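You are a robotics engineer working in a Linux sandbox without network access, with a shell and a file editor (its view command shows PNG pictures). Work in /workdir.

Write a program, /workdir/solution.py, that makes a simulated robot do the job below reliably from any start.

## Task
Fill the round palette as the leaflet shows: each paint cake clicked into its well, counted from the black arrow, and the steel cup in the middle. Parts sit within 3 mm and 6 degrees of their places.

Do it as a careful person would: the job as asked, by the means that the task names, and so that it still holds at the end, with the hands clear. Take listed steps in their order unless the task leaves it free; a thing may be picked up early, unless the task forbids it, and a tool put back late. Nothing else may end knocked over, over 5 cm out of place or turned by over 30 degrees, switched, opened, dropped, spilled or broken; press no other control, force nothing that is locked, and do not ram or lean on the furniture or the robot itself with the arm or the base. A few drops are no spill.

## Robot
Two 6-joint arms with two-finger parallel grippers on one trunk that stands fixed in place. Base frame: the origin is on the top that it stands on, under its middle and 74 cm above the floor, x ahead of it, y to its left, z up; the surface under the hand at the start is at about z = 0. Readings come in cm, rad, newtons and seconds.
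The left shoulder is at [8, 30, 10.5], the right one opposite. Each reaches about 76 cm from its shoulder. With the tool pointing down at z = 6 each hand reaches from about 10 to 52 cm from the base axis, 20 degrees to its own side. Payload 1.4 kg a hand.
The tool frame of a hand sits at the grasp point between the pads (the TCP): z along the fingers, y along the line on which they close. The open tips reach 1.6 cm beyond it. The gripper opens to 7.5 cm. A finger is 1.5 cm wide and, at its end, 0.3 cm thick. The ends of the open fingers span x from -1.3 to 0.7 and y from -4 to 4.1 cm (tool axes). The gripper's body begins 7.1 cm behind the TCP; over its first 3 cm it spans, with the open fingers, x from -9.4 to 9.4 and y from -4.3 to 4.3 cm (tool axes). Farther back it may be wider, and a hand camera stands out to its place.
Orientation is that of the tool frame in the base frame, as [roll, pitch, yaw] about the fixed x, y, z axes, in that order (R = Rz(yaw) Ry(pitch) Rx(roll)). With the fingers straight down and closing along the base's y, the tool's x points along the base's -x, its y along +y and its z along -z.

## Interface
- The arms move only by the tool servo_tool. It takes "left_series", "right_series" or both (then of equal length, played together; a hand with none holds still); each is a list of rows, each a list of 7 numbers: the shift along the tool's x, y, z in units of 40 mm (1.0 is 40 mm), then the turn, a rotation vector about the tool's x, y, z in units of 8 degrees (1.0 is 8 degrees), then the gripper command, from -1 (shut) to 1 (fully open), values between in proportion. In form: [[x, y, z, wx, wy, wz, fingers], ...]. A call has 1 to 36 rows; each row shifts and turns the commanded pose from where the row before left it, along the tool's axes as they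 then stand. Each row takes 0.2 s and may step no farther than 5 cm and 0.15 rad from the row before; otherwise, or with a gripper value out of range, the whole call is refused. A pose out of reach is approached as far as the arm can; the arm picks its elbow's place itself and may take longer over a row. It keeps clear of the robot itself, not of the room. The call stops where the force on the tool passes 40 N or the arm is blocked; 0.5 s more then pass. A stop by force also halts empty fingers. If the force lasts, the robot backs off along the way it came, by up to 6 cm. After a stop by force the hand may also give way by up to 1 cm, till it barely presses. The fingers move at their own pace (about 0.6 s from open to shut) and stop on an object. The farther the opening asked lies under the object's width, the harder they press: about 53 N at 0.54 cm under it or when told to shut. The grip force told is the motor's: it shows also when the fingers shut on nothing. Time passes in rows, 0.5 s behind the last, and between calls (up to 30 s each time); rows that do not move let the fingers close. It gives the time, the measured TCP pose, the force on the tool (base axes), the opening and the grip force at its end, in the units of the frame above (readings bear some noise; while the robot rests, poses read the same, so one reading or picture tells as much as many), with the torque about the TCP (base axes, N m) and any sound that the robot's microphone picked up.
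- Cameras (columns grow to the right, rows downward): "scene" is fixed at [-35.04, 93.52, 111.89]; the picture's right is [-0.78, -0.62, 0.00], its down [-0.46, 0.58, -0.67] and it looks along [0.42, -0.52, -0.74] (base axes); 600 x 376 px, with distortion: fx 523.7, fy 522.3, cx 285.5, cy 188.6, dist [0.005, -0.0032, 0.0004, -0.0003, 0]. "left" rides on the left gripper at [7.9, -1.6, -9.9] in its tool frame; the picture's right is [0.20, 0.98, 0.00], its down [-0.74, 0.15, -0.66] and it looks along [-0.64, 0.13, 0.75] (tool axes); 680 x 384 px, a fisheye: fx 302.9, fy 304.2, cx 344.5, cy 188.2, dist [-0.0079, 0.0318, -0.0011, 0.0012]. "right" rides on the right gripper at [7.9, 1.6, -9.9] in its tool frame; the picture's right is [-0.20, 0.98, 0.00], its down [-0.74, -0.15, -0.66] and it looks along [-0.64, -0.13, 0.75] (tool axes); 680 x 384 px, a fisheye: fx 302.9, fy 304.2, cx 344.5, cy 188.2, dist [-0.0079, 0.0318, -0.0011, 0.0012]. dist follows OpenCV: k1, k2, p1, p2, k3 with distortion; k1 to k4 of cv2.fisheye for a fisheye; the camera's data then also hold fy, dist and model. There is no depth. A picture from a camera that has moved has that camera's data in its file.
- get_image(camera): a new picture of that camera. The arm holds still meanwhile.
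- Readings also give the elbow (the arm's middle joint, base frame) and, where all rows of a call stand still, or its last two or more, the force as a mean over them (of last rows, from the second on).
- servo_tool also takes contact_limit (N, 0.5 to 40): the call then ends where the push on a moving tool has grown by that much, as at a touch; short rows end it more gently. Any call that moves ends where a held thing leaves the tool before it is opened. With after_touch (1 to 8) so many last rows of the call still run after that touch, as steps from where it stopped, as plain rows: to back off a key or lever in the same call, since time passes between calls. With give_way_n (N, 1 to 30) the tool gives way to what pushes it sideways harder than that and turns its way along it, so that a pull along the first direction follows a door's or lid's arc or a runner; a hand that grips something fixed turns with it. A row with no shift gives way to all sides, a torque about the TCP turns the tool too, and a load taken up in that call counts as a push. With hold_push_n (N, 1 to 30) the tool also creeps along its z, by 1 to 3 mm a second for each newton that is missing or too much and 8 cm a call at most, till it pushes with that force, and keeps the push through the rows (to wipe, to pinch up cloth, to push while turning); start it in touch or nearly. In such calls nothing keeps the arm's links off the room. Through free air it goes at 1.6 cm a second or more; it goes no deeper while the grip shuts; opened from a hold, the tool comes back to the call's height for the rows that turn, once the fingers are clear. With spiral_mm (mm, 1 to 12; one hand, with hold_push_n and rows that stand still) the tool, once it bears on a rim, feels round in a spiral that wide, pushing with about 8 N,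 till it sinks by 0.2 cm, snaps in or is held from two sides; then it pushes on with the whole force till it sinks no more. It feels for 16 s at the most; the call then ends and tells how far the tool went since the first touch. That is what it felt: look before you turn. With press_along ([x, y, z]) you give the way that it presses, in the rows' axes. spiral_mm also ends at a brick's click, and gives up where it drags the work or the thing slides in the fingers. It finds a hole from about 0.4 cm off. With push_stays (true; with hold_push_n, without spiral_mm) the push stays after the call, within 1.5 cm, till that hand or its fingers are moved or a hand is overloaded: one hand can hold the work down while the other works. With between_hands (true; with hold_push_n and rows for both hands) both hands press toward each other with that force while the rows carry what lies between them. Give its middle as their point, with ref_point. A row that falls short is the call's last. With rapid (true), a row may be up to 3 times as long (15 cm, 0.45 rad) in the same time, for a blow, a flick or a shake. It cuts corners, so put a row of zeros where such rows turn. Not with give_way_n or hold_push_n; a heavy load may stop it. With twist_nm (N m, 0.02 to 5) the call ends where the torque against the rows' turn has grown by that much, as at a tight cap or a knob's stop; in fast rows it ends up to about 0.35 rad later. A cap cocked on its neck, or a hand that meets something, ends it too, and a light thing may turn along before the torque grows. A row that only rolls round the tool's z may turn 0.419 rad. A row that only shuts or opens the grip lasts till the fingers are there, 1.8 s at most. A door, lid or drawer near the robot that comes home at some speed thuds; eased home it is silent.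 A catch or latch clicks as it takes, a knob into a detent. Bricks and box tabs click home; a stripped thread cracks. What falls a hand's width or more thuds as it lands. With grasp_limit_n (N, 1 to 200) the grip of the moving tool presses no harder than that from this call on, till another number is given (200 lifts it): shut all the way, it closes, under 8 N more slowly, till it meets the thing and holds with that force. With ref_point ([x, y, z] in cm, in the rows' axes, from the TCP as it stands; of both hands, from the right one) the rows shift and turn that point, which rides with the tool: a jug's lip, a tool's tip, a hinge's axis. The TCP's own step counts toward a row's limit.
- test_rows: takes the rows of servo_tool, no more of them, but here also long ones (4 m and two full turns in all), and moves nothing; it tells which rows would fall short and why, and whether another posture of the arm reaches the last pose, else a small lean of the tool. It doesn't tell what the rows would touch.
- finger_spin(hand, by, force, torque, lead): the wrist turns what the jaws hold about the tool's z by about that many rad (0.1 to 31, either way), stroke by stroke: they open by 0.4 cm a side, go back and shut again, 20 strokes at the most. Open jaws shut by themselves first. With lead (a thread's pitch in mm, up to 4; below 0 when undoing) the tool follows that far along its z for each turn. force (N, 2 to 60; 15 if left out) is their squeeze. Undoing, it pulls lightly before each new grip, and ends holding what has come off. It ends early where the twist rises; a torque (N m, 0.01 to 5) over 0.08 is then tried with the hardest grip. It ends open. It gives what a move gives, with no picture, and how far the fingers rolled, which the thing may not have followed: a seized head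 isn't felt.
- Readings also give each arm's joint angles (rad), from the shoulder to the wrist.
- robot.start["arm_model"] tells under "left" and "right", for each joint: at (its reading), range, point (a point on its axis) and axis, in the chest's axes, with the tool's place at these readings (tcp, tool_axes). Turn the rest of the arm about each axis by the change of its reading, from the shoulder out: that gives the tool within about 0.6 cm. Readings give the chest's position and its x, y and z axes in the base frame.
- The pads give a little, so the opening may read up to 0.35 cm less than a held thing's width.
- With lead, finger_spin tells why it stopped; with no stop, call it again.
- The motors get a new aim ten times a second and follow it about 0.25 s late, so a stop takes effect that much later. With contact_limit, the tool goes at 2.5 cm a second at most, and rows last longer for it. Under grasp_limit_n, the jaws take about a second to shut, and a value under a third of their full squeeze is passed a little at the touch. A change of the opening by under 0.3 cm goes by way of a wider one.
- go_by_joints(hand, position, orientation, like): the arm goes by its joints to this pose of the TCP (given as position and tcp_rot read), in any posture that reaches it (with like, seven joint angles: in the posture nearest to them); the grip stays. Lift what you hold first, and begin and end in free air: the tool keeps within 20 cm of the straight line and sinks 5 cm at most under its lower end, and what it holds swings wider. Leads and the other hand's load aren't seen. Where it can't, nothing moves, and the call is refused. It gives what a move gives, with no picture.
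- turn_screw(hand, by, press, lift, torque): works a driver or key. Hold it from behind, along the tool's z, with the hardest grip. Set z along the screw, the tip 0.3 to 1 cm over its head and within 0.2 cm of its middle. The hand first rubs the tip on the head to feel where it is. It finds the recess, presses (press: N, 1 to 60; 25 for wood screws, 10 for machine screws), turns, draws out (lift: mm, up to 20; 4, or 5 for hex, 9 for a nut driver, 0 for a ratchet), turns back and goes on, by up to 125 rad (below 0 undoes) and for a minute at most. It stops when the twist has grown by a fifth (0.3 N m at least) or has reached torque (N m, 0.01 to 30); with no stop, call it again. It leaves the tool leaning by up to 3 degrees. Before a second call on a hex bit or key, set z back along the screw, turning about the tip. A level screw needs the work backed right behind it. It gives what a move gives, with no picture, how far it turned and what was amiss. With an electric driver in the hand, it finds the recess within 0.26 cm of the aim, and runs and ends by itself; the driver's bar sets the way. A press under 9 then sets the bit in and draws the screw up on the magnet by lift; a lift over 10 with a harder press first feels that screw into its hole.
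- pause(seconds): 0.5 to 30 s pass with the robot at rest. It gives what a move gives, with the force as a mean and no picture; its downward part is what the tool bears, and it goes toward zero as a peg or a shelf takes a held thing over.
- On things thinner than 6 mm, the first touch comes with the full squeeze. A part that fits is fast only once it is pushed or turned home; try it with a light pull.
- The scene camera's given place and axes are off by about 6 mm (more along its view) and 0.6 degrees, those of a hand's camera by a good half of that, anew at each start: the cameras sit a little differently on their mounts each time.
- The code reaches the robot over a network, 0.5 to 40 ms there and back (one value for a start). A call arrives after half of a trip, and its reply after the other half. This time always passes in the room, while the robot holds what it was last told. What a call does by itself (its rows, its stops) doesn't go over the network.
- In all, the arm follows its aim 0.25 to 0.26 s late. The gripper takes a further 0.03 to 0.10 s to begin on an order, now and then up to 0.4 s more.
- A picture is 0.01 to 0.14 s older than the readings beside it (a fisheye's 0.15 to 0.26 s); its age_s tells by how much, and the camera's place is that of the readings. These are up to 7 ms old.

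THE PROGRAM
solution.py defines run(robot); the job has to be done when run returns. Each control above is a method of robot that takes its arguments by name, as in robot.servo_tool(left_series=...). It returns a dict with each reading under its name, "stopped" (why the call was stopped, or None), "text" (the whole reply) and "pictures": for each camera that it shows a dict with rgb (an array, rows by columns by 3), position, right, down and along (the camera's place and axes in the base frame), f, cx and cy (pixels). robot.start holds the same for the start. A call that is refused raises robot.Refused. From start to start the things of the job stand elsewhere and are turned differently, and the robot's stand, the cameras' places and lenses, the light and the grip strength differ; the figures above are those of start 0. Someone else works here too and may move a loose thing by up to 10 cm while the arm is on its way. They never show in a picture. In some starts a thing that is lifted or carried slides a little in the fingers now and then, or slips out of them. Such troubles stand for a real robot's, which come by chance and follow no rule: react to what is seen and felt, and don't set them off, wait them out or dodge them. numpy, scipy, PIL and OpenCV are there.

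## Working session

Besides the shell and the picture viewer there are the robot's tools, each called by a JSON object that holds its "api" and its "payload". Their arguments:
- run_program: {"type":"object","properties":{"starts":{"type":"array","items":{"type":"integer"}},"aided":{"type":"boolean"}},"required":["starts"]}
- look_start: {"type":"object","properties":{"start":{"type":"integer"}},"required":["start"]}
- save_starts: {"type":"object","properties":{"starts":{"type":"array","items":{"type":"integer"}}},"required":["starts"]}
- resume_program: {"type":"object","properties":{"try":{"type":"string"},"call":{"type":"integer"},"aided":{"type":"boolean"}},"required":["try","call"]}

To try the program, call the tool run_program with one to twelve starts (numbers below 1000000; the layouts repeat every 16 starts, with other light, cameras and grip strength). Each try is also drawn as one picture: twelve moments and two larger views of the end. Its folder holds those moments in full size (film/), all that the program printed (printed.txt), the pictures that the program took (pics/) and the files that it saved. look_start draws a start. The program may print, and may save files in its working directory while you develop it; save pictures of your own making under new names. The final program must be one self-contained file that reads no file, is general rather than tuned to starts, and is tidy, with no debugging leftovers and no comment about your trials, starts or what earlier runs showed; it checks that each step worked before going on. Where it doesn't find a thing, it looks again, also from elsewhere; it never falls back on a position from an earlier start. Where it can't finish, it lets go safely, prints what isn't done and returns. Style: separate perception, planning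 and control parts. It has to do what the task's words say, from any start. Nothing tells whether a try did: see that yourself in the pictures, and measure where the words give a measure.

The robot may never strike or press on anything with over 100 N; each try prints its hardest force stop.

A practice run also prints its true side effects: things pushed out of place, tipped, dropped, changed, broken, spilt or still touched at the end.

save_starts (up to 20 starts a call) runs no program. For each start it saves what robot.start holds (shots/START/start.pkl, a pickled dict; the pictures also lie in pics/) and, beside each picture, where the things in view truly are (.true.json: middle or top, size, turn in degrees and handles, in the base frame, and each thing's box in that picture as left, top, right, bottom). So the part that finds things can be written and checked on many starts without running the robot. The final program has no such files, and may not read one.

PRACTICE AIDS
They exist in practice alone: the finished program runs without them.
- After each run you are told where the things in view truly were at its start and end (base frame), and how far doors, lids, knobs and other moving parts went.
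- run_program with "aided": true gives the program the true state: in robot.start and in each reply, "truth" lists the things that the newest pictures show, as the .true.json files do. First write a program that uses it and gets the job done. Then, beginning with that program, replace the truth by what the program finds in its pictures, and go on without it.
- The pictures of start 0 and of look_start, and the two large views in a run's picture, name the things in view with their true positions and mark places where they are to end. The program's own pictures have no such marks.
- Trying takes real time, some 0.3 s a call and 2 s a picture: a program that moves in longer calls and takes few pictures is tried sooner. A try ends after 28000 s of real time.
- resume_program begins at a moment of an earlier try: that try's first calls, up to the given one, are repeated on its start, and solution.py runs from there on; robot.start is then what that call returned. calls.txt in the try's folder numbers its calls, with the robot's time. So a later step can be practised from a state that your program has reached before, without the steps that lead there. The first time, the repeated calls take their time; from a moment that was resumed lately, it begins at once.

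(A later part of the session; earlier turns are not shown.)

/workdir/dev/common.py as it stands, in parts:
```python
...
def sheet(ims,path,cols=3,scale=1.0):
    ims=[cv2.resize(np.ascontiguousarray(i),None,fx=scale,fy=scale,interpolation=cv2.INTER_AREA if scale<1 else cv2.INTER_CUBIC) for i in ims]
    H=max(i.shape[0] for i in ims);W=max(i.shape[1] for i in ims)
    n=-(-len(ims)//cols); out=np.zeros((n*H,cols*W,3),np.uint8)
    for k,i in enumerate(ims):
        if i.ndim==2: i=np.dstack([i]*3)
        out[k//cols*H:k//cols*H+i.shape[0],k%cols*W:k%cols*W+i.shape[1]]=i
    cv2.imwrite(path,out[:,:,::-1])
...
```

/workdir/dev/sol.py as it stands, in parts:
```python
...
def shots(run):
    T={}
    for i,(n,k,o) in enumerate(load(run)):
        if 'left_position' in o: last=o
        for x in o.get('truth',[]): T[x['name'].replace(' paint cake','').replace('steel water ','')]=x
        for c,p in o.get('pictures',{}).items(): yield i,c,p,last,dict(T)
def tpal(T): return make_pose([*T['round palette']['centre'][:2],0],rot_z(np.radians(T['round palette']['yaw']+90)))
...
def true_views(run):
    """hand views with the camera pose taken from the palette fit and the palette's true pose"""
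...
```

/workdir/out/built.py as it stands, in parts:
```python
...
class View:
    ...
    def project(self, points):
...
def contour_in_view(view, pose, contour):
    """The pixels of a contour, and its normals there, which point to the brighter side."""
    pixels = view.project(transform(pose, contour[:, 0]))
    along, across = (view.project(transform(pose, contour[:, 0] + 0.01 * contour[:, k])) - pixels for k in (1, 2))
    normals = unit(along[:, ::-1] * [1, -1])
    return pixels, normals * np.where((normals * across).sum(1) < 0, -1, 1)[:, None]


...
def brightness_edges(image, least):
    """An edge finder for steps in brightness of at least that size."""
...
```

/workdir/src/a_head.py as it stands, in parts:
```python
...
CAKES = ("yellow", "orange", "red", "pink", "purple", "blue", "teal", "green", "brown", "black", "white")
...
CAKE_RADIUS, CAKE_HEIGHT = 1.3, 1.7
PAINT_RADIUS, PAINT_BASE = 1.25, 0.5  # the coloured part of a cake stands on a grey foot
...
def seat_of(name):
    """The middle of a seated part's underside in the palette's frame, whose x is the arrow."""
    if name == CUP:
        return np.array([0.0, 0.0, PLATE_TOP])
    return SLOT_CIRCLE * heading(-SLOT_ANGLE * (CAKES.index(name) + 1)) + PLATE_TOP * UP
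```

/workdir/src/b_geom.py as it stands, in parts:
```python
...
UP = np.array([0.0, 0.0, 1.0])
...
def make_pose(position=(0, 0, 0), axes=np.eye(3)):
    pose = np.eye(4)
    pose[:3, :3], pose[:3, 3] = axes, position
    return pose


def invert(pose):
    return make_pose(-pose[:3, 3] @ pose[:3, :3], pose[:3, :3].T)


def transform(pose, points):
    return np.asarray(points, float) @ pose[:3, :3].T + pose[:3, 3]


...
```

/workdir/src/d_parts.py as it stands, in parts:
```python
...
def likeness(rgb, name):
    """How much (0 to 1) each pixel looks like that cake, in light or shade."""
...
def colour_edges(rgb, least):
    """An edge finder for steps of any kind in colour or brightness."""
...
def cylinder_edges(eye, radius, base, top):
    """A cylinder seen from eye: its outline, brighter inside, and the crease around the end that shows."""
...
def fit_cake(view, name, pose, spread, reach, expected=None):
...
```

```bash
cd /workdir && cat dev/sol.py exp/e3.py; nproc; free -g
```

```text
import glob,sys,types
sys.path.insert(0,'/workdir/dev')
src=''.join(open(f).read() for f in sorted(glob.glob('/workdir/src/*.py')))
open('/workdir/out/built.py','w').write(src)
sys.path.insert(0,'/workdir/out')
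import built as S
from built import *
from common import start,truth,load,sheet,pickle,json
np.set_printoptions(precision=2,suppress=True,linewidth=190)
def rpose(rep,h): return make_pose(rep[h+'_position'],Rotation.from_euler('xyz',rep[h+'_tcp_rot']).as_matrix())
def shots(run):
    T={}
    for i,(n,k,o) in enumerate(load(run)):
        if 'left_position' in o: last=o
        for x in o.get('truth',[]): T[x['name'].replace(' paint cake','').replace('steel water ','')]=x
        for c,p in o.get('pictures',{}).items(): yield i,c,p,last,dict(T)
def tpal(T): return make_pose([*T['round palette']['centre'][:2],0],rot_z(np.radians(T['round palette']['yaw']+90)))
def draw(rgb,pts,k=2,gamma=1):
    im=cv2.resize((255*(np.nan_to_num(rgb)/255.)**gamma).astype(np.uint8),None,fx=k,fy=k,interpolation=cv2.INTER_CUBIC)
    for P,col in zip(pts,[(255,0,0),(0,0,255),(0,255,255),(255,0,255)]*9):
        for u in P: cv2.circle(im,tuple(np.round(np.clip(u,-1e4,1e4)*k+(k-1)/2).astype(int).tolist()),1 if k>1 else 0,col,-1)
    return im
def true_views(run):
    """hand views with the camera pose taken from the palette fit and the palette's true pose"""
    mount={}
    for i,c,p,rep,T in shots(run):
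        if c=='scene': continue
        tool=rpose(rep,c)
        if c not in mount: mount[c]=find_camera_mount(p,invert(tool)@given_camera_pose(p),rep[c+'_grip_width']).pose
        v=View(p,tool@mount[c]); v.hide(v.silhouette([transform(tool,s) for s in gripper_solids(rep[c+'_grip_width'])],2))
        tp=tpal(T); r=find_palette(v,(15,-35),(45,35),yaw_of(tp),[],[2,2,.7,.05,.05,.1])
        if r is None or r[0].support<.55 or r[0].seen<250 or flat_distance(r[0].pose[:3,3],tp[:3,3])>4: continue
        v.pose=tp@invert(r[0].pose)@v.pose; v.tool=v.pose@invert(mount[c])
        yield i,c,v,T
def tpart(T,n): return make_pose([*T[n]['centre'][:2],T[n]['foot_top_z'][0]])
import pickle
class Rec:
    def __init__(s, robot):
        s.r=robot; s.log=[('start',{},robot.start)]; s.start=robot.start; s.Refused=robot.Refused; s.last=robot.start; s.T={}
        s.see(robot.start)
    def see(s,o):
        for x in o.get('truth',[]): s.T[x['name'].replace(' paint cake','').replace('steel water ','')]=x
    def __getattr__(s,n):
        f=getattr(s.r,n)
        def g(**k):
            out=f(**k); s.log.append((n,k,out)); s.see(out)
            if 'left_position' in out: s.last=out
            return out
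        return g
def run(robot):
    np.set_printoptions(precision=2,suppress=True,linewidth=190)
    r=Rec(robot); out=open('out.txt','w'); P=lambda *a: print(len(r.log),*a,file=out,flush=True)
    rd=lambda h: make_pose(r.last[h+'_position'],Rotation.from_euler('xyz',r.last[h+'_tcp_rot']).as_matrix())
    cal=Calibration(given_camera_pose(r.start['pictures']['scene']))
    for h in MIRROR: cal.mounts[h]=find_camera_mount(r.start['pictures'][h],invert(rd(h))@given_camera_pose(r.start['pictures'][h]),7.5).pose
    T=r.T; cal.relocate_palette(make_pose([*T['round palette']['centre'][:2],0],rot_z(np.radians(T['round palette']['yaw']+90))))
    tool=lambda h: cal.true_tool(h,rd(h)); filled=[]
    def go(h,goals,w,step=3.5,**k):
        a=rd(h); rows=[]
        for g in goals:
            b=cal.reading_for(h,g); d=difference(b,a); n=int(np.ceil(max(np.linalg.norm(d[:3])/step,np.linalg.norm(d[3:])/.13,1)))
            prev=a
            for i in range(1,n+1):
                c=displaced(a,d*i/n); s=invert(prev)@c; rows.append([*(s[:3,3]/4),*(np.degrees(to_rotvec(s[:3,:3]))/8),w/3.75-1]); prev=c
            a=b
        return r.servo_tool(**{h+'_series':np.array(rows).tolist()},**k)
    def still(h,w,n,**k): return r.servo_tool(**{h+'_series':[[0,0,0,0,0,0,w/3.75-1]]*n},**k)
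    def look(h):
        p=r.get_image(camera=h)['pictures'][h]; v=View(p,cal.camera(h,rd(h))); v.tool=tool(h)
        v.hide(v.silhouette([transform(v.tool,s) for s in gripper_solids(r.last[h+'_grip_width'])],2)); return v
    def pal(v,h,upd=True):
        c=cal.palette(); f,cl=find_palette(v,c[:2,3]-12,c[:2,3]+12,yaw_of(c),filled,[2,2,.7,.05,.05,.1]); d=difference(f.pose,c)
        P(' pal',d[:3],np.degrees(d[3:]),f.seen,round(f.support,2)); rel=invert(v.tool)@f.pose
        if upd and f.support>.5:
            if np.linalg.norm(d[:3])>3: cal.relocate_palette(f.pose)
            cal.update(h,rd(h),f.pose)
        return tool(h)@rel
    def say(tag,h,rep):
        P(tag,'t',rep['t'],tool(h)[:3,3],'F',rep[h+'_ft_force'],'w',rep[h+'_grip_width'],rep[h+'_finger_force'],rep['stopped'],[l for l in rep['text'].split('\n') if not l.startswith(('left','right','chest','t:'))])
    def tr(n):
        tp=make_pose([*T['round palette']['centre'][:2],0],rot_z(np.radians(T['round palette']['yaw']+90)))
        P('  truth',n,np.array(T[n]['centre'])-transform(tp,seat_of(n)),T[n]['tilt'],T[n]['foot_top_z'],'pal',T['round palette']['centre'],T['round palette']['yaw'])
    try:
        h='right'; c=cal.palette()[:3,3]
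        go('left',[make_pose([24,45,12],tool_axes(.7))],7.5)
        for dy,dz,p in ((0,10,(0,0,0)),(-.6,7,(0,0,0))):
            go(h,[make_pose(c+p+dz*UP,tool_axes(bearing(h,c)+dy))],7.5); pal(look(h),h)
        r.get_image(camera='scene')
        todo=[n for n in PARTS if n in T and 17<flat_distance(T[n]['centre'],ARM_BASE[h])<46]; P(todo)
        for i,n in enumerate(todo):
            part=make_pose([*T[n]['centre'][:2],T[n]['foot_top_z'][0]]); R=tool_axes(bearing(h,part[:3,3]),.18); w=7.5 if n==CUP else 5
            tip=np.array([.15,0,1.35]); hz=1.6 if n==CUP else .85
            gp=lambda part,up: make_pose(part[:3,3]+(hz+up)*UP-R@tip,R)
            P('=====',n); go(h,[shifted(tool(h),(8-tool(h)[2,3])*UP),gp(part,6),gp(part,3)],w)
            v=look(h); part=make_pose([*T[n]['centre'][:2],T[n]['foot_top_z'][0]]); f=fit_part(v,n,part,[1,1,.5,.005,.005,.005],1.); P(' part',f.pose[:3,3]-part[:3,3],f.seen,f.support)
            if f.support<.4: continue
            say('down',h,go(h,[gp(f.pose,0)],w,step=1)); go(h,[gp(f.pose,0)],w)
            v=look(h); f2=fit_part(v,n,f.pose,[1,1,.5,.005,.005,.005],.5); P(' part2',f2.pose[:3,3]-f.pose[:3,3],f2.seen,f2.support)
            say('shut',h,still(h,0,4)); held=invert(tool(h))@f2.pose; P(' held',held[:3,3],held[:3,2]); held[1,3]=0
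            seat=transform(cal.palette(),seat_of(n)); R2=tool_axes(bearing(h,seat),.18)
            say('carry',h,go(h,[gp(f.pose,5),make_pose(seat+4*UP-R2@held[:3,3],R2),make_pose(seat+1.8*UP-R2@held[:3,3],R2)],0))
            off=[(0,0,0),(0,0,0),(0,0,0),(.2,0,0),(0,.2,0),(0,0,0),(0,0,0),(0,0,0),(0,0,0),(0,0,0)][i]
            for it in range(2):
                v=look(h); tr(n); f=fit_part(v,n,v.tool@held,[.4,.4,.4,.05,.05,.001],.5); held=invert(v.tool)@f.pose; P(' held',held[:3,3],held[:3,2],f.seen,round(f.support,2))
                v.hide(v.silhouette([cylinder(f.pose,radius_of(n),height_of(n))],2)); pp=pal(v,h)
                P(' rel',transform(invert(pp),(tool(h)@held)[:3,3])-seat_of(n),(invert(pp)@tool(h)@held)[:3,2])
                R3=turn_onto((tool(h)@held)[:3,2],pp[:3,2])@tool(h)[:3,:3]; seat=transform(pp,seat_of(n))+off
                up=ring_of(n)[2]-1.2+.3; goal=lambda z: make_pose(seat+z*UP-R3@held[:3,3],R3)
                go(h,[goal(up)],0,step=.5)
                for k in range(3):
                    e=seat+up*UP-(tool(h)@held)[:3,3]; P('  err',e)
                    if np.hypot(*e[:2])<.04: break
                    go(h,[shifted(tool(h),e*[1,1,0])],0)
            def st(tag,rep): say(tag,h,rep); P('   at',(tool(h)@held)[:3,3]-seat+off)
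            if i==0:
                for z in range(8): st('step',go(h,[shifted(rdt:=tool(h),-.2*UP)],0))
            elif i==1: st('push',still(h,0,10,hold_push_n=20,press_along=(-UP@tool(h)[:3,:3]).tolist()))
            else: st('spiral',still(h,0,5,hold_push_n=20,spiral_mm=4,press_along=(-UP@tool(h)[:3,:3]).tolist()))
            look(h); tr(n)
            w=2*radius_of(n)+.9; st('open',still(h,w,3)); st('up',go(h,[shifted(tool(h),3*UP)],w,step=1)); look(h); tr(n); filled.append(n)
    finally: pickle.dump(r.log,open('log.pkl','wb'))
2
               total        used        free      shared  buff/cache   available
Mem:               3           0           3           0           0           3
Swap:              0           0           0
```

```bash
cd /workdir && cut -c1-260 runs/005_start13/out.txt | head -150; grep -n -i -E "click|sound|heard" runs/005_start*/out.txt | cut -c1-300
```

```text
4  pal [-0.38  0.45 -0.2 ] [ 0.46  0.66 -0.16] 603 0.9
6  pal [ 0.22 -0.4   0.07] [ 0.33 -0.19 -1.4 ] 601 0.9
7 ['red', 'blue', 'teal', 'brown', 'black', 'white', 'cup']
7 ===== red
9  part [-0.19 -0.02 -0.45] 65 0.8615384615384616
10 down t 10.3 [ 27.42 -49.6    1.78] F [0.7, -0.8, 6.6] w 5.01 0.1 None []
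12  part2 [-0.04 -0.1   0.47] 65 0.7692307692307693
13 shut t 13.0 [ 27.26 -49.76   1.76] F [2.9, -1.6, 8.5] w 2.45 52.6 None []
13  held [0.19 0.03 1.74] [-0.18 -0.   -0.98]
14 carry t 16.0 [ 30.9  -19.17   4.88] F [0.3, 0.3, 1.5] w 2.45 53.0 None []
15   truth red [-0.4   0.24  2.8 ] 0 [3.1, 4.8] pal [31.5, -11.0, 1.0] -90.0
15  held [ 0.28 -0.03  1.7 ] [-0.23 -0.01 -0.97] 31 1.0
15  pal [ 0.04 -0.23 -0.48] [-0.06  0.52  0.  ] 634 0.68
15  rel [-0.48  0.19  2.41] [0.04 0.01 1.  ]
16   err [-0.02 -0.18 -0.17]
17   err [-0.03 -0.13 -0.15]
18   err [-0.05 -0.12 -0.14]
20   truth red [0.   0.24 1.5 ] 3 [1.7, 3.6] pal [31.5, -11.0, 1.0] -90.0
20  held [ 0.33 -0.01  1.65] [-0.24 -0.01 -0.97] 30 0.93
20  pal [ 0.04 -0.26  0.03] [-0.19  0.44 -0.19] 629 0.59
20  rel [-0.02  0.2   0.7 ] [ 0.01 -0.01  1.  ]
21   err [ 0.01 -0.23  0.16]
22   err [-0.01 -0.16  0.16]
23   err [-0.01 -0.16  0.14]
25 step t 23.2 [ 31.48 -19.36   3.68] F [1.2, 5.3, 9.0] w 2.45 53.0 None []
25    at [0.01 0.12 0.75]
26 step t 23.9 [ 31.46 -19.36   3.6 ] F [-0.5, 4.0, 12.5] w 2.45 53.2 None []
26    at [-0.01  0.14  0.67]
27 step t 24.7 [ 31.44 -19.35   3.57] F [-0.3, 4.0, 17.2] w 2.45 53.1 None []
27    at [-0.03  0.15  0.64]
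28 step t 25.4 [ 31.42 -19.34   3.49] F [-1.4, 2.2, 24.1] w 2.45 53.0 None []
28    at [-0.05  0.16  0.56]
29 step t 26.1 [ 31.35 -19.38   3.27] F [-1.5, 1.3, 24.1] w 2.45 52.9 None []
29    at [-0.12  0.11  0.34]
30 step t 26.8 [ 31.24 -19.46   3.12] F [-3.7, 1.0, 26.6] w 2.45 52.7 None []
30    at [-0.24  0.03  0.19]
31 step t 27.5 [ 31.18 -19.45   3.02] F [-6.3, -0.1, 33.0] w 2.45 53.0 None []
31    at [-0.31  0.04  0.09]
32 step t 28.2 [ 31.17 -19.46   3.01] F [-4.2, 0.4, 35.2] w 2.45 53.7 None []
32    at [-0.32  0.03  0.08]
33   truth red [0.   0.24 1.4 ] 5 [1.6, 3.6] pal [31.5, -11.0, 1.0] -90.0
34 open t 29.6 [ 31.23 -19.22   2.83] F [-5.8, 3.5, 27.3] w 3.46 0.0 None []
34    at [-0.25  0.29 -0.1 ]
35 up t 30.7 [ 31.56 -20.13   4.85] F [0.4, 1.1, -2.2] w 3.53 0.1 None []
35    at [ 0.1  -0.71  1.91]
36   truth red [-0.04  0.14  1.2 ] 20 [1.0, 3.8] pal [31.5, -11.2, 1.0] -89.0
36 ===== blue
38  part [-0.07 -0.28 -0.24] 64 0.765625
39 down t 34.0 [ 45.03 -27.59   1.98] F [0.2, 0.1, 2.5] w 5.05 0.1 None []
41  part2 [ 0.05 -0.12  0.44] 64 0.671875
42 shut t 36.3 [ 45.04 -27.54   1.95] F [-4.0, 0.6, 0.5] w 2.45 52.7 None []
42  held [ 0.3  -0.16  1.72] [-0.19  0.   -0.98]
43 carry t 39.0 [ 23.66 -11.1    5.08] F [0.8, 0.0, 1.4] w 2.45 53.2 None []
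44   truth blue [0.14 0.54 2.8 ] 1 [3.1, 4.8] pal [31.5, -11.2, 1.0] -89.0
44  held [ 0.37 -0.05  1.67] [-0.24 -0.   -0.97] 32 1.0
44  pal [ 0.03 -0.34 -0.28] [-0.02  0.04  0.71] 501 0.7
44  rel [0.06 0.4  2.44] [0.05 0.04 1.  ]
45   err [ 0.1  -0.21 -0.11]
46   err [ 0.02 -0.16 -0.12]
47   err [-0.01 -0.13 -0.13]
49   truth blue [0.04 0.24 1.5 ] 3 [1.7, 3.6] pal [31.5, -11.2, 1.0] -89.0
49  held [ 0.38 -0.04  1.65] [-0.24  0.   -0.97] 31 1.0
49  pal [ 0.07 -0.29  0.12] [-0.29  0.12  0.46] 464 0.61
49  rel [-0.03  0.2   0.7 ] [ 0.   -0.01  1.  ]
50   err [ 0.06 -0.24  0.16]
51   err [-0.01 -0.17  0.15]
52   err [-0.01 -0.16  0.18]
54 push t 48.0 [ 23.71 -11.51   3.64] F [-2.6, 1.4, 20.3] w 2.45 53.2 None []
54    at [-0.01  0.11  0.62]
55   truth blue [0.04 0.24 1.4 ] 5 [1.7, 3.6] pal [31.5, -11.2, 1.0] -89.0
56 open t 49.4 [ 23.43 -11.2    3.61] F [-3.5, 3.7, 17.0] w 3.46 0.1 None []
56    at [-0.31  0.44  0.59]
57 up t 50.5 [ 23.74 -12.24   5.94] F [-1.2, -0.4, -3.0] w 3.57 0.1 None []
57    at [ 0.03 -0.71  2.92]
58   truth blue [0.04 0.04 1.2 ] 19 [1.1, 3.7] pal [31.6, -11.3, 1.0] -89.0
58 ===== teal
60  part [ 0.21 -0.16 -0.23] 65 0.8923076923076924
61 down t 54.0 [24.69  5.46  2.69] F [0.5, 1.0, 3.3] w 5.06 0.1 None []
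63  part2 [0.01 0.13 0.48] 65 0.6923076923076923
64 shut t 56.3 [24.78  5.43  2.61] F [-2.7, -4.5, 4.0] w 2.47 53.1 None []
64  held [ 0.13 -0.07  1.77] [-0.18  0.   -0.98]
65 carry t 58.2 [24.35 -7.52  4.68] F [0.2, 2.2, 1.9] w 2.47 53.1 None []
66   truth teal [-0.37  0.1   2.4 ] 0 [2.7, 4.4] pal [31.6, -11.3, 1.0] -89.0
66  held [ 0.2  -0.02  1.59] [-0.22 -0.   -0.98] 32 0.94
66  pal [ 0.16 -0.13 -0.1 ] [ 0.31 -0.17  0.89] 524 0.69
66  rel [-0.39  0.09  1.97] [0.03 0.03 1.  ]
67   err [ 0.1  -0.06 -0.16]
68   err [ 0.07 -0.05 -0.17]
69   err [ 0.06 -0.05 -0.17]
71   truth teal [-0.07  0.1   1.6 ] 2 [1.9, 3.7] pal [31.6, -11.3, 1.0] -89.0
71  held [ 0.22 -0.05  1.61] [-0.23  0.01 -0.97] 32 0.91
71  pal [ 0.18 -0.21  0.18] [-0.11 -0.07  0.48] 514 0.62
71  rel [-0.09  0.11  0.8 ] [0.02 0.   1.  ]
72   err [ 0.1  -0.1   0.08]
73   err [ 0.07 -0.09  0.06]
74   err [ 0.07 -0.08  0.06]
76 spiral t 81.3 [24.66 -7.61  3.73] F [-0.1, 1.5, 13.9] w 2.47 52.7 None ['the right tool went since the first touch: [-0.01, -0.06, -0.04]']
76    at [-0.1   0.07  0.78]
77   truth teal [-0.07  0.1   1.6 ] 4 [1.8, 3.7] pal [31.6, -11.3, 1.0] -89.0
78 open t 83.5 [24.5  -7.46  3.84] F [-0.8, -1.6, 1.2] w 3.45 0.2 None []
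78    at [-0.26  0.23  0.89]
79 up t 84.6 [24.7  -7.55  6.37] F [0.1, 0.0, -3.2] w 3.45 0.1 None []
79    at [-0.06  0.11  3.41]
80   truth teal [0.03 0.   1.  ] 0 [1.3, 3.0] pal [31.6, -11.3, 1.0] -89.0
80 ===== brown
82  part [ 0.15 -0.1  -0.1 ] 65 0.8769230769230769
83 down t 87.5 [ 17.53 -14.59   2.27] F [0.2, 3.2, 1.2] w 4.99 0.0 None []
85  part2 [0.17 0.12 0.35] 65 0.7538461538461538
86 shut t 90.2 [ 17.46 -14.48   2.14] F [-0.1, -0.1, -0.7] w 2.45 52.7 None []
86  held [ 0.13 -0.16  1.9 ] [-0.19  0.   -0.98]
87 carry t 92.5 [31.61 -3.37  5.05] F [-0.2, 0.2, 1.1] w 2.45 53.0 None []
88   truth brown [-0.06  0.16  2.6 ] 0 [3.0, 4.7] pal [31.6, -11.3, 1.0] -89.0
88  held [ 0.29 -0.04  1.74] [-0.23 -0.   -0.97] 33 0.97
88  pal [ 0.06 -0.23 -0.12] [ 0.13 -0.1   0.18] 452 0.8
88  rel [-0.05  0.09  2.19] [0.04 0.04 1.  ]
89   err [ 0.14  0.05 -0.  ]
90   err [0.14 0.04 0.02]
91   err [0.09 0.06 0.02]
93   truth brown [ 0.04 -0.04  1.4 ] 2 [1.7, 3.5] pal [31.6, -11.3, 1.0] -89.0
93  held [ 0.31 -0.04  1.71] [-0.24  0.   -0.97] 33 0.97
93  pal [ 0.12 -0.15  0.15] [-0.   -0.14  0.38] 421 0.72
93  rel [ 0.03 -0.08  0.67] [0.02 0.01 1.  ]
94   err [0.16 0.07 0.17]
95   err [0.02 0.06 0.19]
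96   err [0.04 0.03 0.2 ]
98 spiral t 116.0 [31.82 -3.49  3.72] F [0.8, 1.9, 10.8] w 2.45 53.0 None ['the right tool went since the first touch: [0.06, 0.0, 0.01]']
98    at [0.2  0.01 0.66]
99   truth brown [0.24 0.06 1.4 ] 5 [1.6, 3.6] pal [31.6, -11.3, 1.0] -89.0
100 open t 118.0 [31.84 -3.42  3.85] F [0.1, 0.2, -0.2] w 3.53 0.1 None []
100    at [0.23 0.08 0.79]
101 up t 119.1 [31.66 -3.73  5.97] F [0.2, 0.1, -3.0] w 3.53 0.0 None []
101    at [ 0.02 -0.27  2.91]
102   truth brown [-0.06 -0.04  1.  ] 0 [1.3, 3.0] pal [31.6, -11.3, 1.0] -89.0
102 ===== black
104  part [ 0.17 -0.12  0.12] 64 0.796875
105 down t 122.7 [ 44.96 -12.24   2.72] F [2.0, 1.8, 6.4] w 5.02 0.1 None []
107  part2 [ 0.18 -0.05 -0.15] 64 0.578125
108 shut t 125.1 [ 45.22 -12.12   2.12] F [-0.4, -0.1, 4.5] w 2.42 53.1 None []
108  held [ 0.3  -0.1   2.12] [-0.18  0.   -0.98]
109 carry t 127.0 [35.53 -4.46  5.18] F [1.1, 2.4, 2.3] w 2.42 52.8 None []
110   truth black [-0.3  -0.13  2.6 ] 1 [3.0, 4.7] pal [31.6, -11.3, 1.0] -89.0
110  held [ 0.41 -0.04  1.94] [-0.21 -0.02 -0.98] 34 0.94
110  pal [ 0.02 -0.07 -0.15] [ 0.41 -0.22  0.32] 357 0.81
110  rel [-0.21 -0.14  2.08] [0.05 0.01 1.  ]
111   err [ 0.07 -0.02  0.14]
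112   err [ 0.06 -0.01  0.16]
113   err [ 0.06 -0.01  0.16]
115   truth black [-0.1   0.17  1.3 ] 2 [1.6, 3.4] pal [31.6, -11.3, 1.0] -89.0
115  held [ 0.42 -0.04  1.93] [-0.22 -0.02 -0.98] 34 0.88
115  pal [-0.04 -0.02  0.2 ] [ 0.27 -0.06  0.31] 344 0.72
```

```bash
cd /workdir && sed -n '/===== cup/,$p' runs/005_start6/out.txt | cut -c1-300; ls runs/005_start6 runs/005_start6/pics | head -120 | tr '\n' ' '
```

```text
144 ===== cup
146  part [-0.62 -0.17 -0.49] 80 0.55
147 down t 196.9 [ 36.36 -33.37   3.  ] F [2.8, 0.6, 1.6] w 7.47 0.2 None []
149  part2 [0.44 0.1  0.4 ] 80 0.425
150 shut t 199.2 [ 36.47 -33.11   2.99] F [4.8, -1.8, 1.0] w 4.41 50.2 None []
150  held [-0.    0.18  2.52] [-0.18 -0.   -0.98]
151 carry t 201.7 [ 30.59 -11.51   5.81] F [-2.1, -1.3, 1.3] w 4.41 50.4 None []
152   truth cup [-0.5 -0.2  3.9] 0 [3.3, 6.9] pal [31.6, -11.1, 1.0] -89.0
152  held [0.12 0.08 2.29] [-0.15 -0.01 -0.99] 46 0.43
152  pal [ 0.12 -0.09 -0.32] [-0.12  0.17 -0.18] 318 0.82
152  rel [-0.43 -0.03  2.65] [-0.02 -0.03  1.  ]
153   err [ 0.07 -0.24  0.04]
154   err [-0.1  -0.11  0.13]
155   err [-0.13 -0.1   0.13]
157   truth cup [ 0.  -0.1  2.2] 1 [1.5, 5.2] pal [31.6, -11.1, 1.0] -89.0
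157  held [ 0.26 -0.01  2.14] [-0.16  0.01 -0.99] 45 0.47
157  pal [ 0.08 -0.09  0.21] [-0.13  0.08 -0.13] 304 0.82
157  rel [ 0.06 -0.07  0.55] [-0.01  0.    1.  ]
158   err [0.06 0.24 0.09]
159   err [0.16 0.1  0.07]
160   err [0.03 0.02 0.08]
161 spiral t 225.4 [ 31.25 -11.33   3.93] F [-2.7, -0.9, 7.9] w 4.41 49.8 None ['the right tool went since the first touch: [0.04, 0.0, 0.02]']
161    at [ 0.09 -0.05  0.38]
162   truth cup [ 0.1 -0.1  2.1] 2 [1.4, 5.2] pal [31.6, -11.1, 1.0] -89.0
163 open t 227.7 [ 31.16 -11.21   4.  ] F [-0.2, 0.0, -0.5] w 5.52 0.1 None []
163    at [-0.    0.08  0.45]
164 up t 228.8 [ 31.33 -11.24   6.44] F [-0.2, -0.7, -3.2] w 5.52 0.0 None []
164    at [0.17 0.03 2.89]
165   truth cup [ 0.  -0.1  1.8] 0 [1.2, 4.8] pal [31.6, -11.1, 1.0] -89.0
runs/005_start6: calls.txt film film.png log.pkl out.txt pics printed.txt solution.py  runs/005_start6/pics: 000_left.json 000_left.png 000_right.json 000_right.png 000_scene.json 000_scene.png 003_right.json 003_right.png 006_right.json 006_right.png 007_scene.json 007_scene.png 009_right.json 009_right.png 012_right.json 012_right.png 016_right.json 016_right.png 022_right.json 022_right.png 036_right.json 036_right.png 040_right.json 040_right.png 042_right.json 042_right.png 046_right.json 046_right.png 050_right.json 050_right.png 055_right.json 055_right.png 062_right.json 062_right.png 066_right.json 066_right.png 068_right.json 068_right.png 071_right.json 071_right.png 075_right.json 075_right.png 081_right.json 081_right.png 088_right.json 088_right.png 091_right.json 091_right.png 093_right.json 093_right.png 097_right.json 097_right.png 100_right.json 100_right.png 106_right.json 106_right.png 114_right.json 114_right.png 117_right.json 117_right.png 120_right.json 120_right.png 123_right.json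 123_right.png 127_right.json 127_right.png 132_right.json 132_right.png 139_right.json 139_right.png 142_right.json 142_right.png 144_right.json 144_right.png 147_right.json 147_right.png 151_right.json 151_right.png 156_right.json 156_right.png 161_right.json 161_right.png 164_right.json 164_right.png 166_right.json 166_right.png 169_right.json 169_right.png 173_right.json 173_right.png 178_right.json 178_right.png 184_right.json 184_right.png 187_right.json 187_right.png 
```

```bash
cd /workdir && cat > dev/m3.py <<'E'
from sol import *
ims=[]
for i,c,p,rep,T in shots('runs/005_start13'):
    if i in (8,11,14,19,32,35,70,76,79): print(i,c); ims.append(p['rgb'])
sheet(ims,'out/a.png',3,1.0)
E
cat dev/common.py; python dev/m3.py
```

```text
import pickle, json, numpy as np, cv2
def start(s): return pickle.load(open(f'/workdir/shots/{s}/start.pkl','rb'))
def truth(s):
    out={}
    for c in ('scene','left','right'):
        for x in json.load(open(f'/workdir/shots/{s}/pics/000_{c}.true.json'))['things']:
            out.setdefault(x['name'].replace(' paint cake',''),x)
    return out
def load(run): return pickle.load(open(f'/workdir/runs/{run}/log.pkl','rb'))
def sheet(ims,path,cols=3,scale=1.0):
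    ims=[cv2.resize(np.ascontiguousarray(i),None,fx=scale,fy=scale,interpolation=cv2.INTER_AREA if scale<1 else cv2.INTER_CUBIC) for i in ims]
    H=max(i.shape[0] for i in ims);W=max(i.shape[1] for i in ims)
    n=-(-len(ims)//cols); out=np.zeros((n*H,cols*W,3),np.uint8)
    for k,i in enumerate(ims):
        if i.ndim==2: i=np.dstack([i]*3)
        out[k//cols*H:k//cols*H+i.shape[0],k%cols*W:k%cols*W+i.shape[1]]=i
    cv2.imwrite(path,out[:,:,::-1])
from scipy.spatial.transform import Rotation as Rot
class Cam:
    def __init__(s,p):
        s.rgb=p['rgb']; s.p=np.array(p['position'],float)
        u,_,vt=np.linalg.svd(np.column_stack([p['right'],p['down'],p['along']])); s.R=u@vt
        s.f=np.array([p['f'],p.get('fy',p['f'])]); s.c=np.array([p['cx'],p['cy']]); s.d=np.array(p.get('dist',np.zeros(5))); s.fish=p.get('model')=='fisheye'
    def proj(s,X): return s.pix((np.asarray(X,float)-s.p)@s.R)
    def pix(s,q):
        if s.fish:
            r=np.hypot(q[...,0],q[...,1])+1e-12; t=np.arctan2(r,q[...,2]); t2=t*t; k=s.d
            return q[...,:2]*(t*(1+t2*(k[0]+t2*(k[1]+t2*(k[2]+t2*k[3]))))/r)[...,None]*s.f+s.c
        x=q[...,0]/q[...,2]; y=q[...,1]/q[...,2]; r2=x*x+y*y; k1,k2,p1,p2,k3=s.d
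        g=1+r2*(k1+r2*(k2+r2*k3))
        return np.stack([x*g+2*p1*x*y+p2*(r2+2*x*x),y*g+p1*(r2+2*y*y)+2*p2*x*y],-1)*s.f+s.c
    def ray(s,uv):
        K=np.array([[s.f[0],0,s.c[0]],[0,s.f[1],s.c[1]],[0,0,1]]); uv=np.asarray(uv,float).reshape(-1,1,2)
        n=(cv2.fisheye.undistortPoints(uv,K,s.d) if s.fish else cv2.undistortPoints(uv,K,s.d)).reshape(-1,2)
        v=np.c_[n,np.ones(len(n))]; return (v/np.linalg.norm(v,axis=1)[:,None])@s.R.T
    def top(s,c,z,half,res):
        a=np.arange(half,-half,-res); X,Y=np.meshgrid(c[0]+a,c[1]+a,indexing='ij')
        uv=s.proj(np.dstack([X,Y,X*0+z])).astype(np.float32)
        return cv2.remap(np.ascontiguousarray(s.rgb),uv[...,0],uv[...,1],cv2.INTER_CUBIC)
def pics(L,h): return [o['pictures'][h] for n,k,o in L if n=='get_image' and h in o['pictures']]Traceback (most recent call last):
  File "/workdir/dev/m3.py", line 3, in <module>
    for i,c,p,rep,T in shots('runs/005_start13'):
                       ~~~~~^^^^^^^^^^^^^^^^^^^^
  File "/workdir/dev/sol.py", line 13, in shots
    for i,(n,k,o) in enumerate(load(run)):
                               ~~~~^^^^^
  File "/workdir/dev/common.py", line 9, in load
    def load(run): return pickle.load(open(f'/workdir/runs/{run}/log.pkl','rb'))
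                                      ~~~~^^^^^^^^^^^^^^^^^^^^^^^^^^^^^^^^^^^^^
FileNotFoundError: [Errno 2] No such file or directory: '/workdir/runs/runs/005_start13/log.pkl'
```

```bash
cd /workdir && sed -i "s#runs/005#005#" dev/m3.py && python dev/m3.py
```

```text
8 right
11 right
14 right
19 right
32 right
35 right
70 right
76 right
79 right
```

View /workdir/out/a.png

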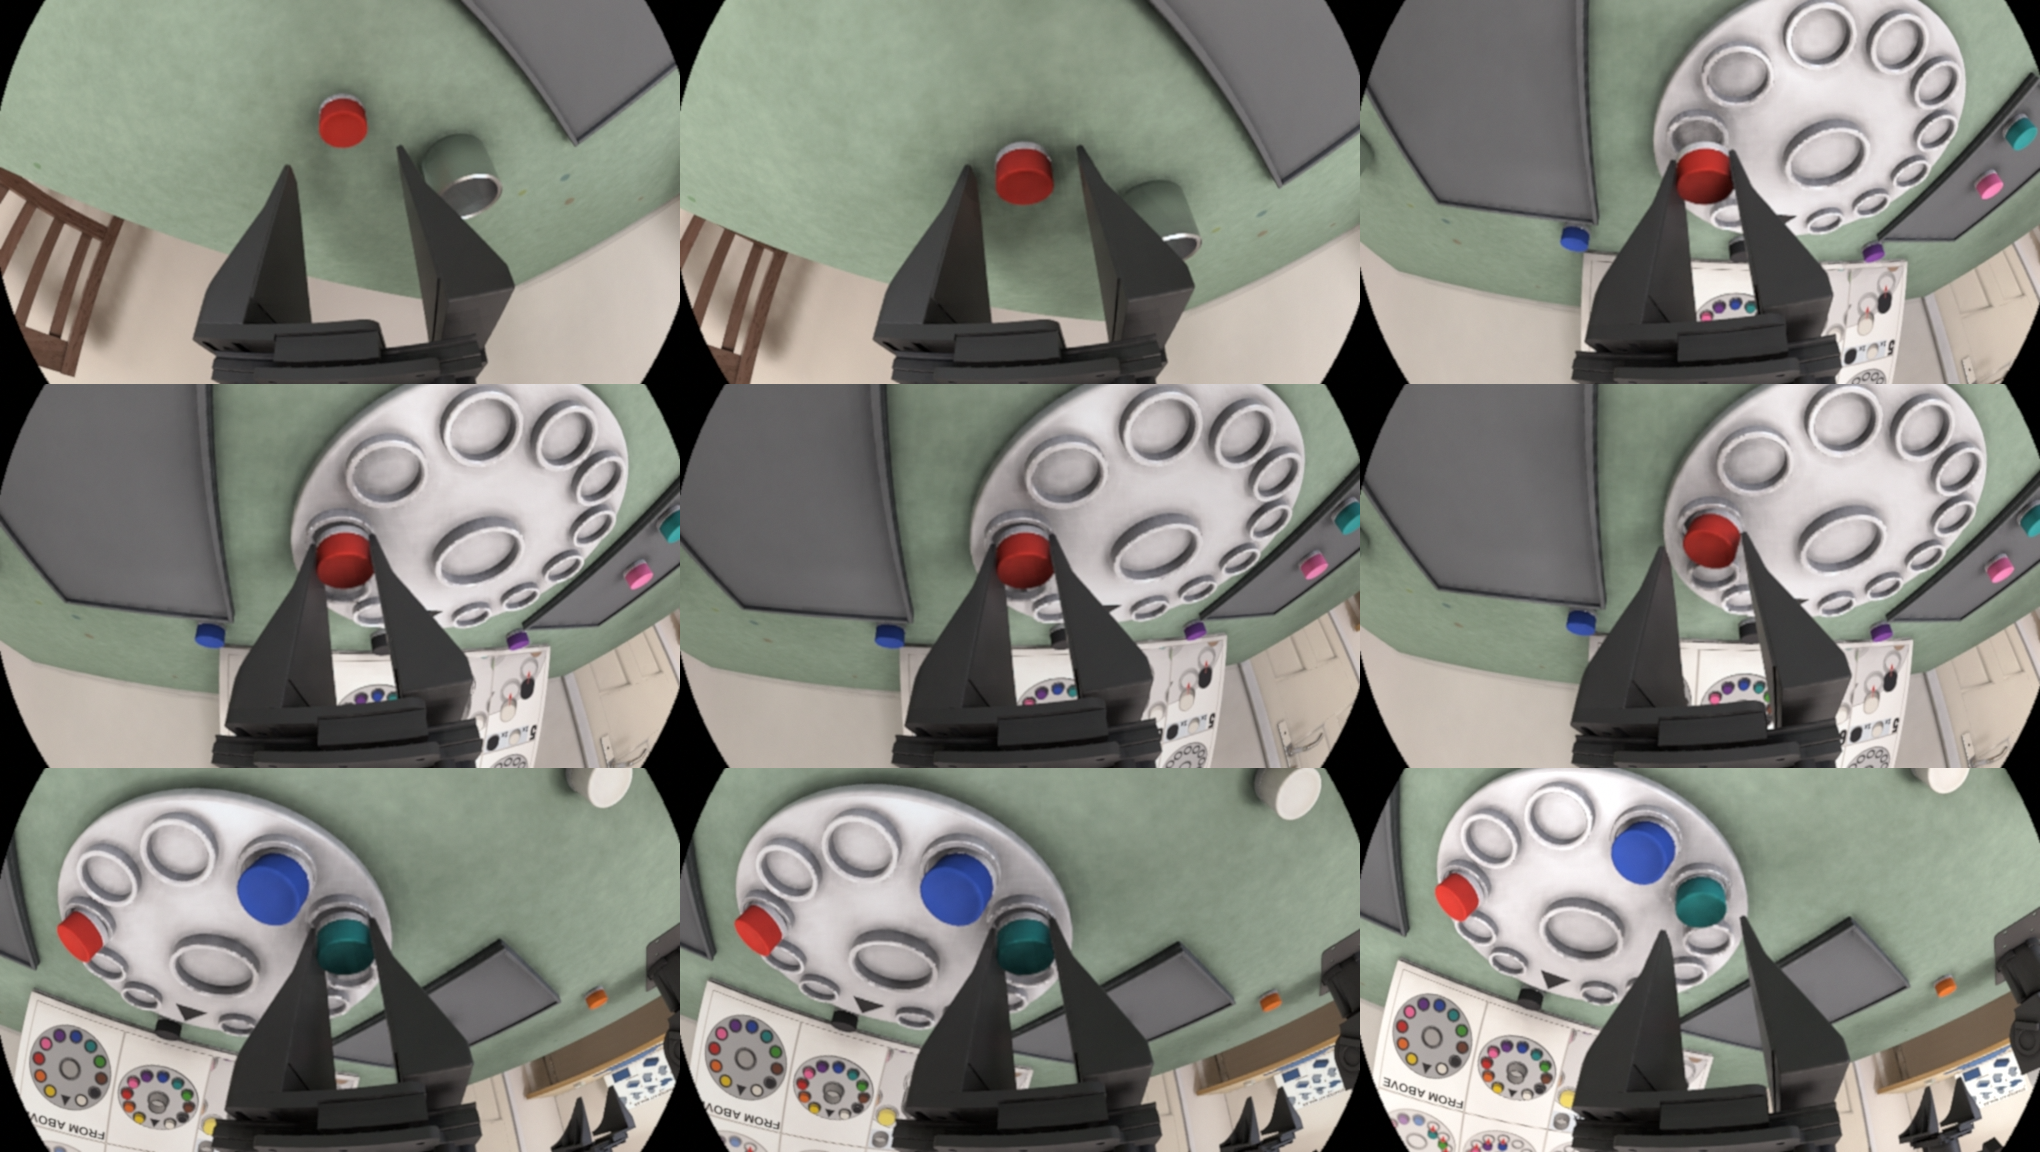

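```bash
cd /workdir && cat > dev/m3.py <<'E'
from sol import *
ims=[]
for run in ('005_start13','005_start6'):
  L=[(i,p) for i,c,p,rep,T in shots(run) if c=='right']
  for i,p in L:
    if run=='005_start13' and i in (8,11,14,79,101): ims.append(p['rgb'][80:220,270:410])
  if run=='005_start6':
    for k in (3,4,5,8,14,20,-1): ims.append(L[k][1]['rgb'][80:220,270:410])
sheet(ims,'out/a.png',4,3.5)
E
python dev/m3.py
```

```text
(no output)
```

View /workdir/out/a.png

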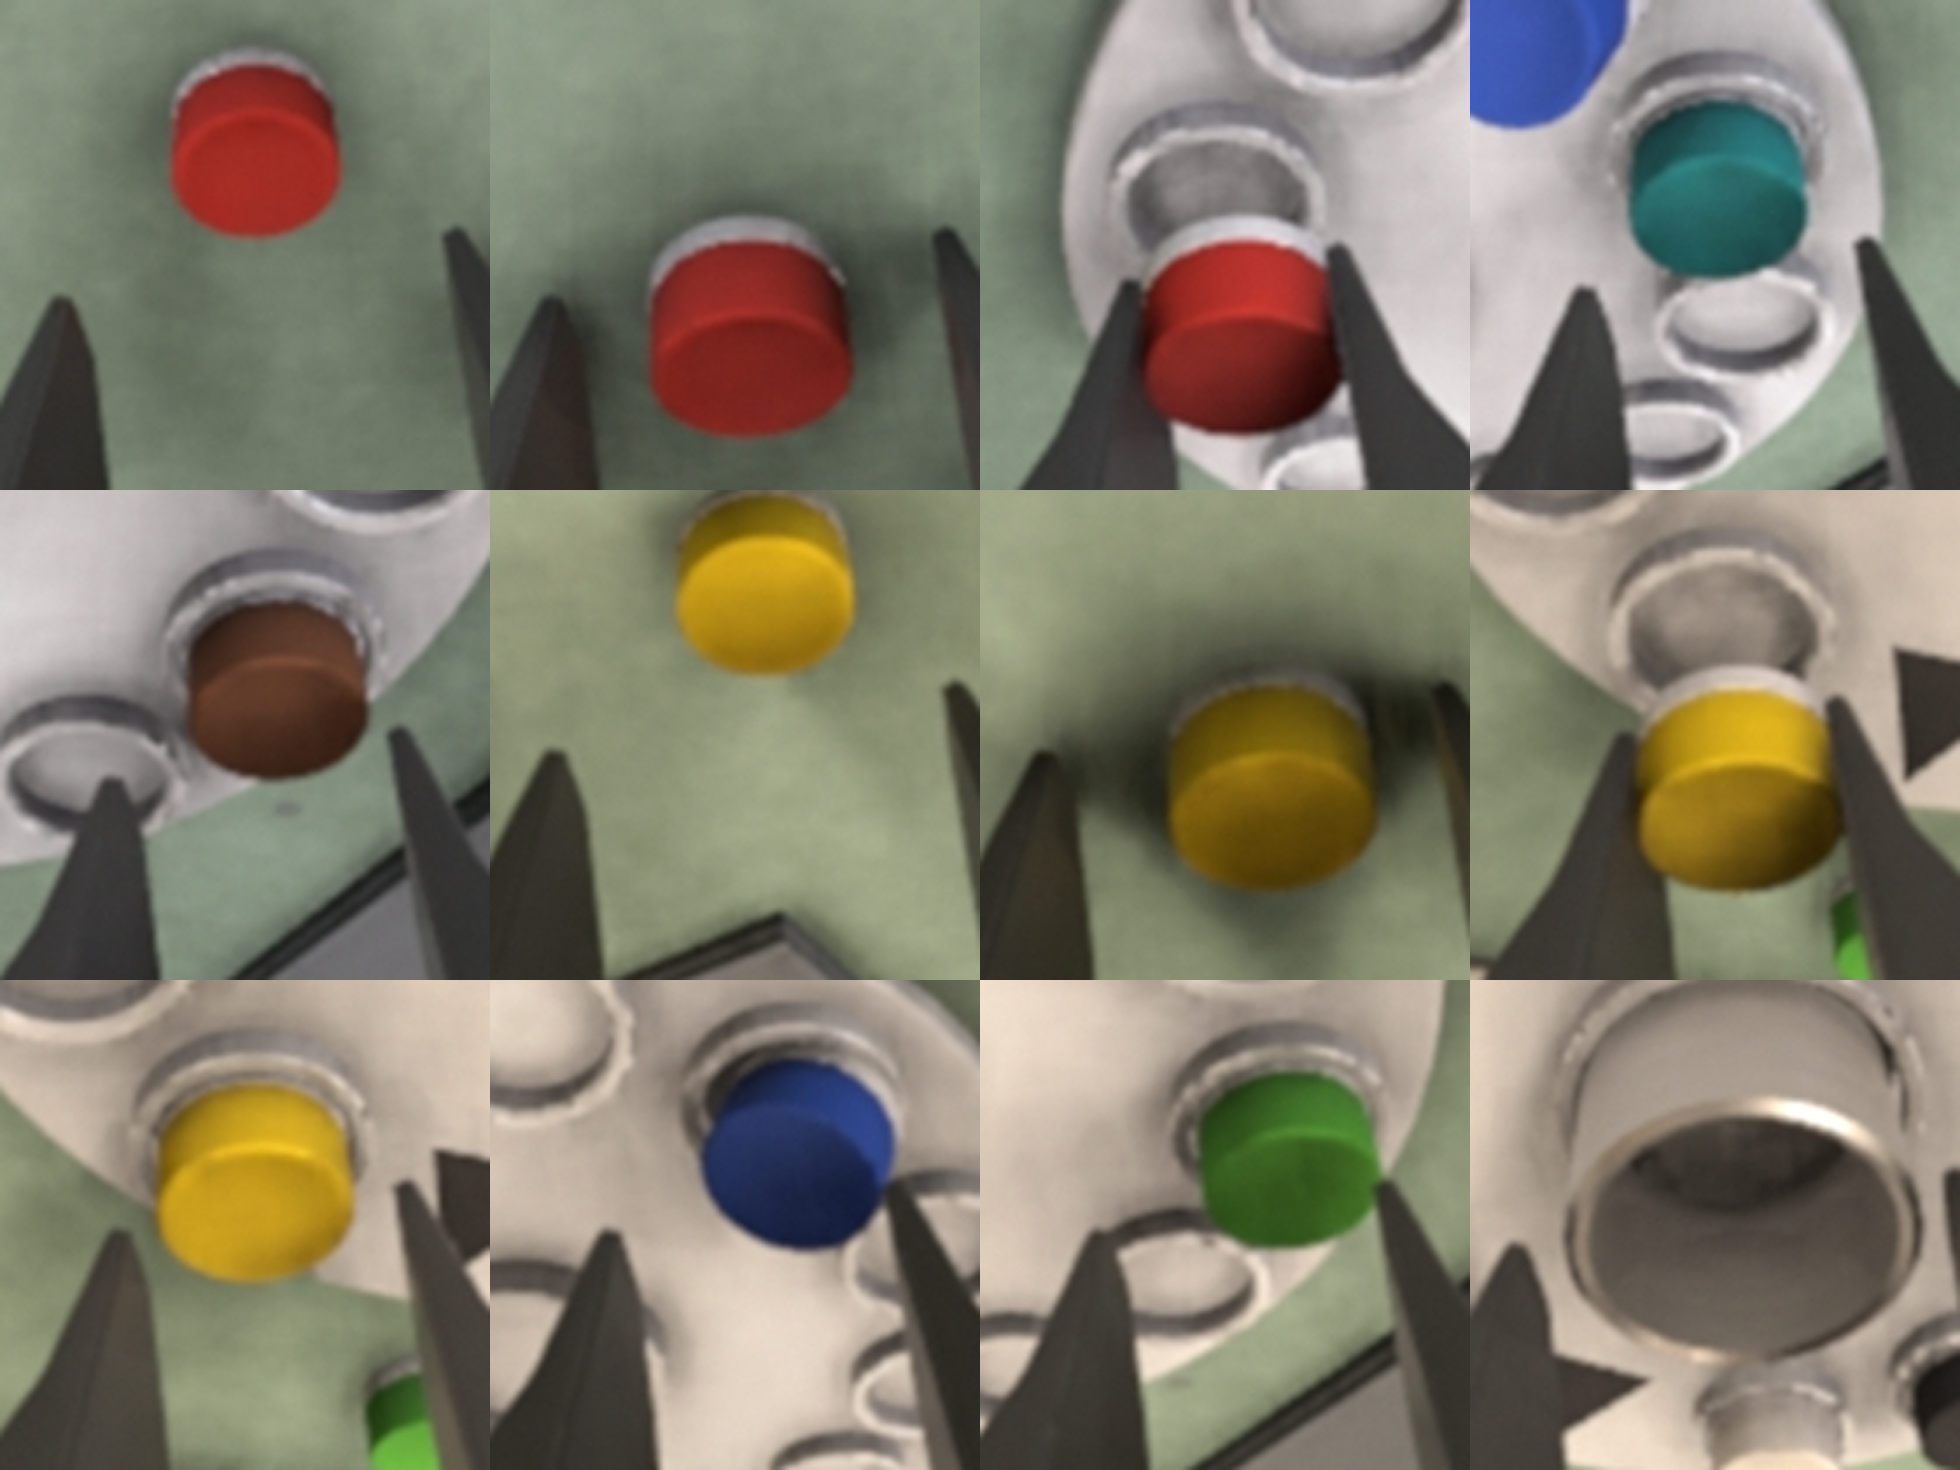

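```bash
cd /workdir && cat > dev/t_geo.py <<'E'
from sol import *
from scipy.optimize import least_squares
obs=[];keys={}
for run in ('005_start13','005_start6'):
  for i,c,v,T in true_views(run):
    tp=tpal(T)
    for n in CAKES[:9]:
        if n in T and T[n]['tilt']==0 and T[n]['foot_top_z'][0]==1.3 and np.linalg.norm(v.eye-T[n]['centre'])<24:
            P=tp@make_pose(seat_of(n)+.1*UP)
            f=fit_cake(v,n,P,[.3,.3,.3,.002,.002,.002],.3)
            if f.seen<55 or f.support<.6: continue
            eye=transform(invert(f.pose),v.eye)
            o,cr=cylinder_edges(eye,PAINT_RADIUS,PAINT_BASE,CAKE_HEIGHT)
            e=np.vstack([o,cr]); px,nm=contour_in_view(v,f.pose,e); off,w,wh=colour_edges(v.rgb,6)(px,nm,3)
            off2,w2,_=brightness_edges(likeness(v.rgb,n),.05)(px,nm,3)
            kind=np.r_[np.where(o[:,0,2]>1.69,0,np.where(o[:,0,2]<PAINT_BASE+.01,1,2)),[3]*len(cr)]
            k=keys.setdefault((run,n),len(keys)); g=w>.5
            import copy; vv=copy.copy(v); vv.rgb=None
            obs.append((vv,P,k,e[g,0],(px+off[:,None]*nm)[g],nm[g],kind[g],(off2-off)[g&(kind<3)].mean(),n))
print(len(obs),len(keys))
def res(x):
    out=[]
    for v,P,k,p,e,nm,kind,_,n in obs:
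        r=np.array([x[0],x[1],x[2],x[3]])[kind]; z=np.where(kind==2,p[:,2],np.array([x[4],x[5],0,x[6]])[kind])
        q=np.c_[p[:,:2]/PAINT_RADIUS*r[:,None]+x[7+2*k:9+2*k],z]
        out.append(((v.project(transform(P,q))-e)*nm).sum(1))
    return np.concatenate(out+[x[7:]/.05])
s=least_squares(res,np.r_[[1.25]*4,1.7,.5,1.7,np.zeros(2*len(keys))],loss='soft_l1',f_scale=.5)
np.set_printoptions(precision=3);print(s.x[:7],s.x[7:],np.median(abs(s.fun)))
for n in CAKES: print(n,np.mean([o[7] for o in obs if o[8]==n] or [0]))
E
time python dev/t_geo.py
```

```text
33 6
[1.261 1.26  1.285 1.282 1.747 0.525 1.752] [0.088 0.01  0.075 0.032 0.044 0.04  0.015 0.016 0.021 0.043 0.008 0.063] 0.32782912317047275
yellow 0.8460401239431861
orange 0.0
red 0.647056193149183
pink 0.0
purple 0.0
blue 0.0
teal 1.1263716603813614
green 0.6118885122091214
brown 0.8447772604063725
black 0.0
white 0.0
real	0m9.294s
user	0m9.478s
sys	0m0.188s
```

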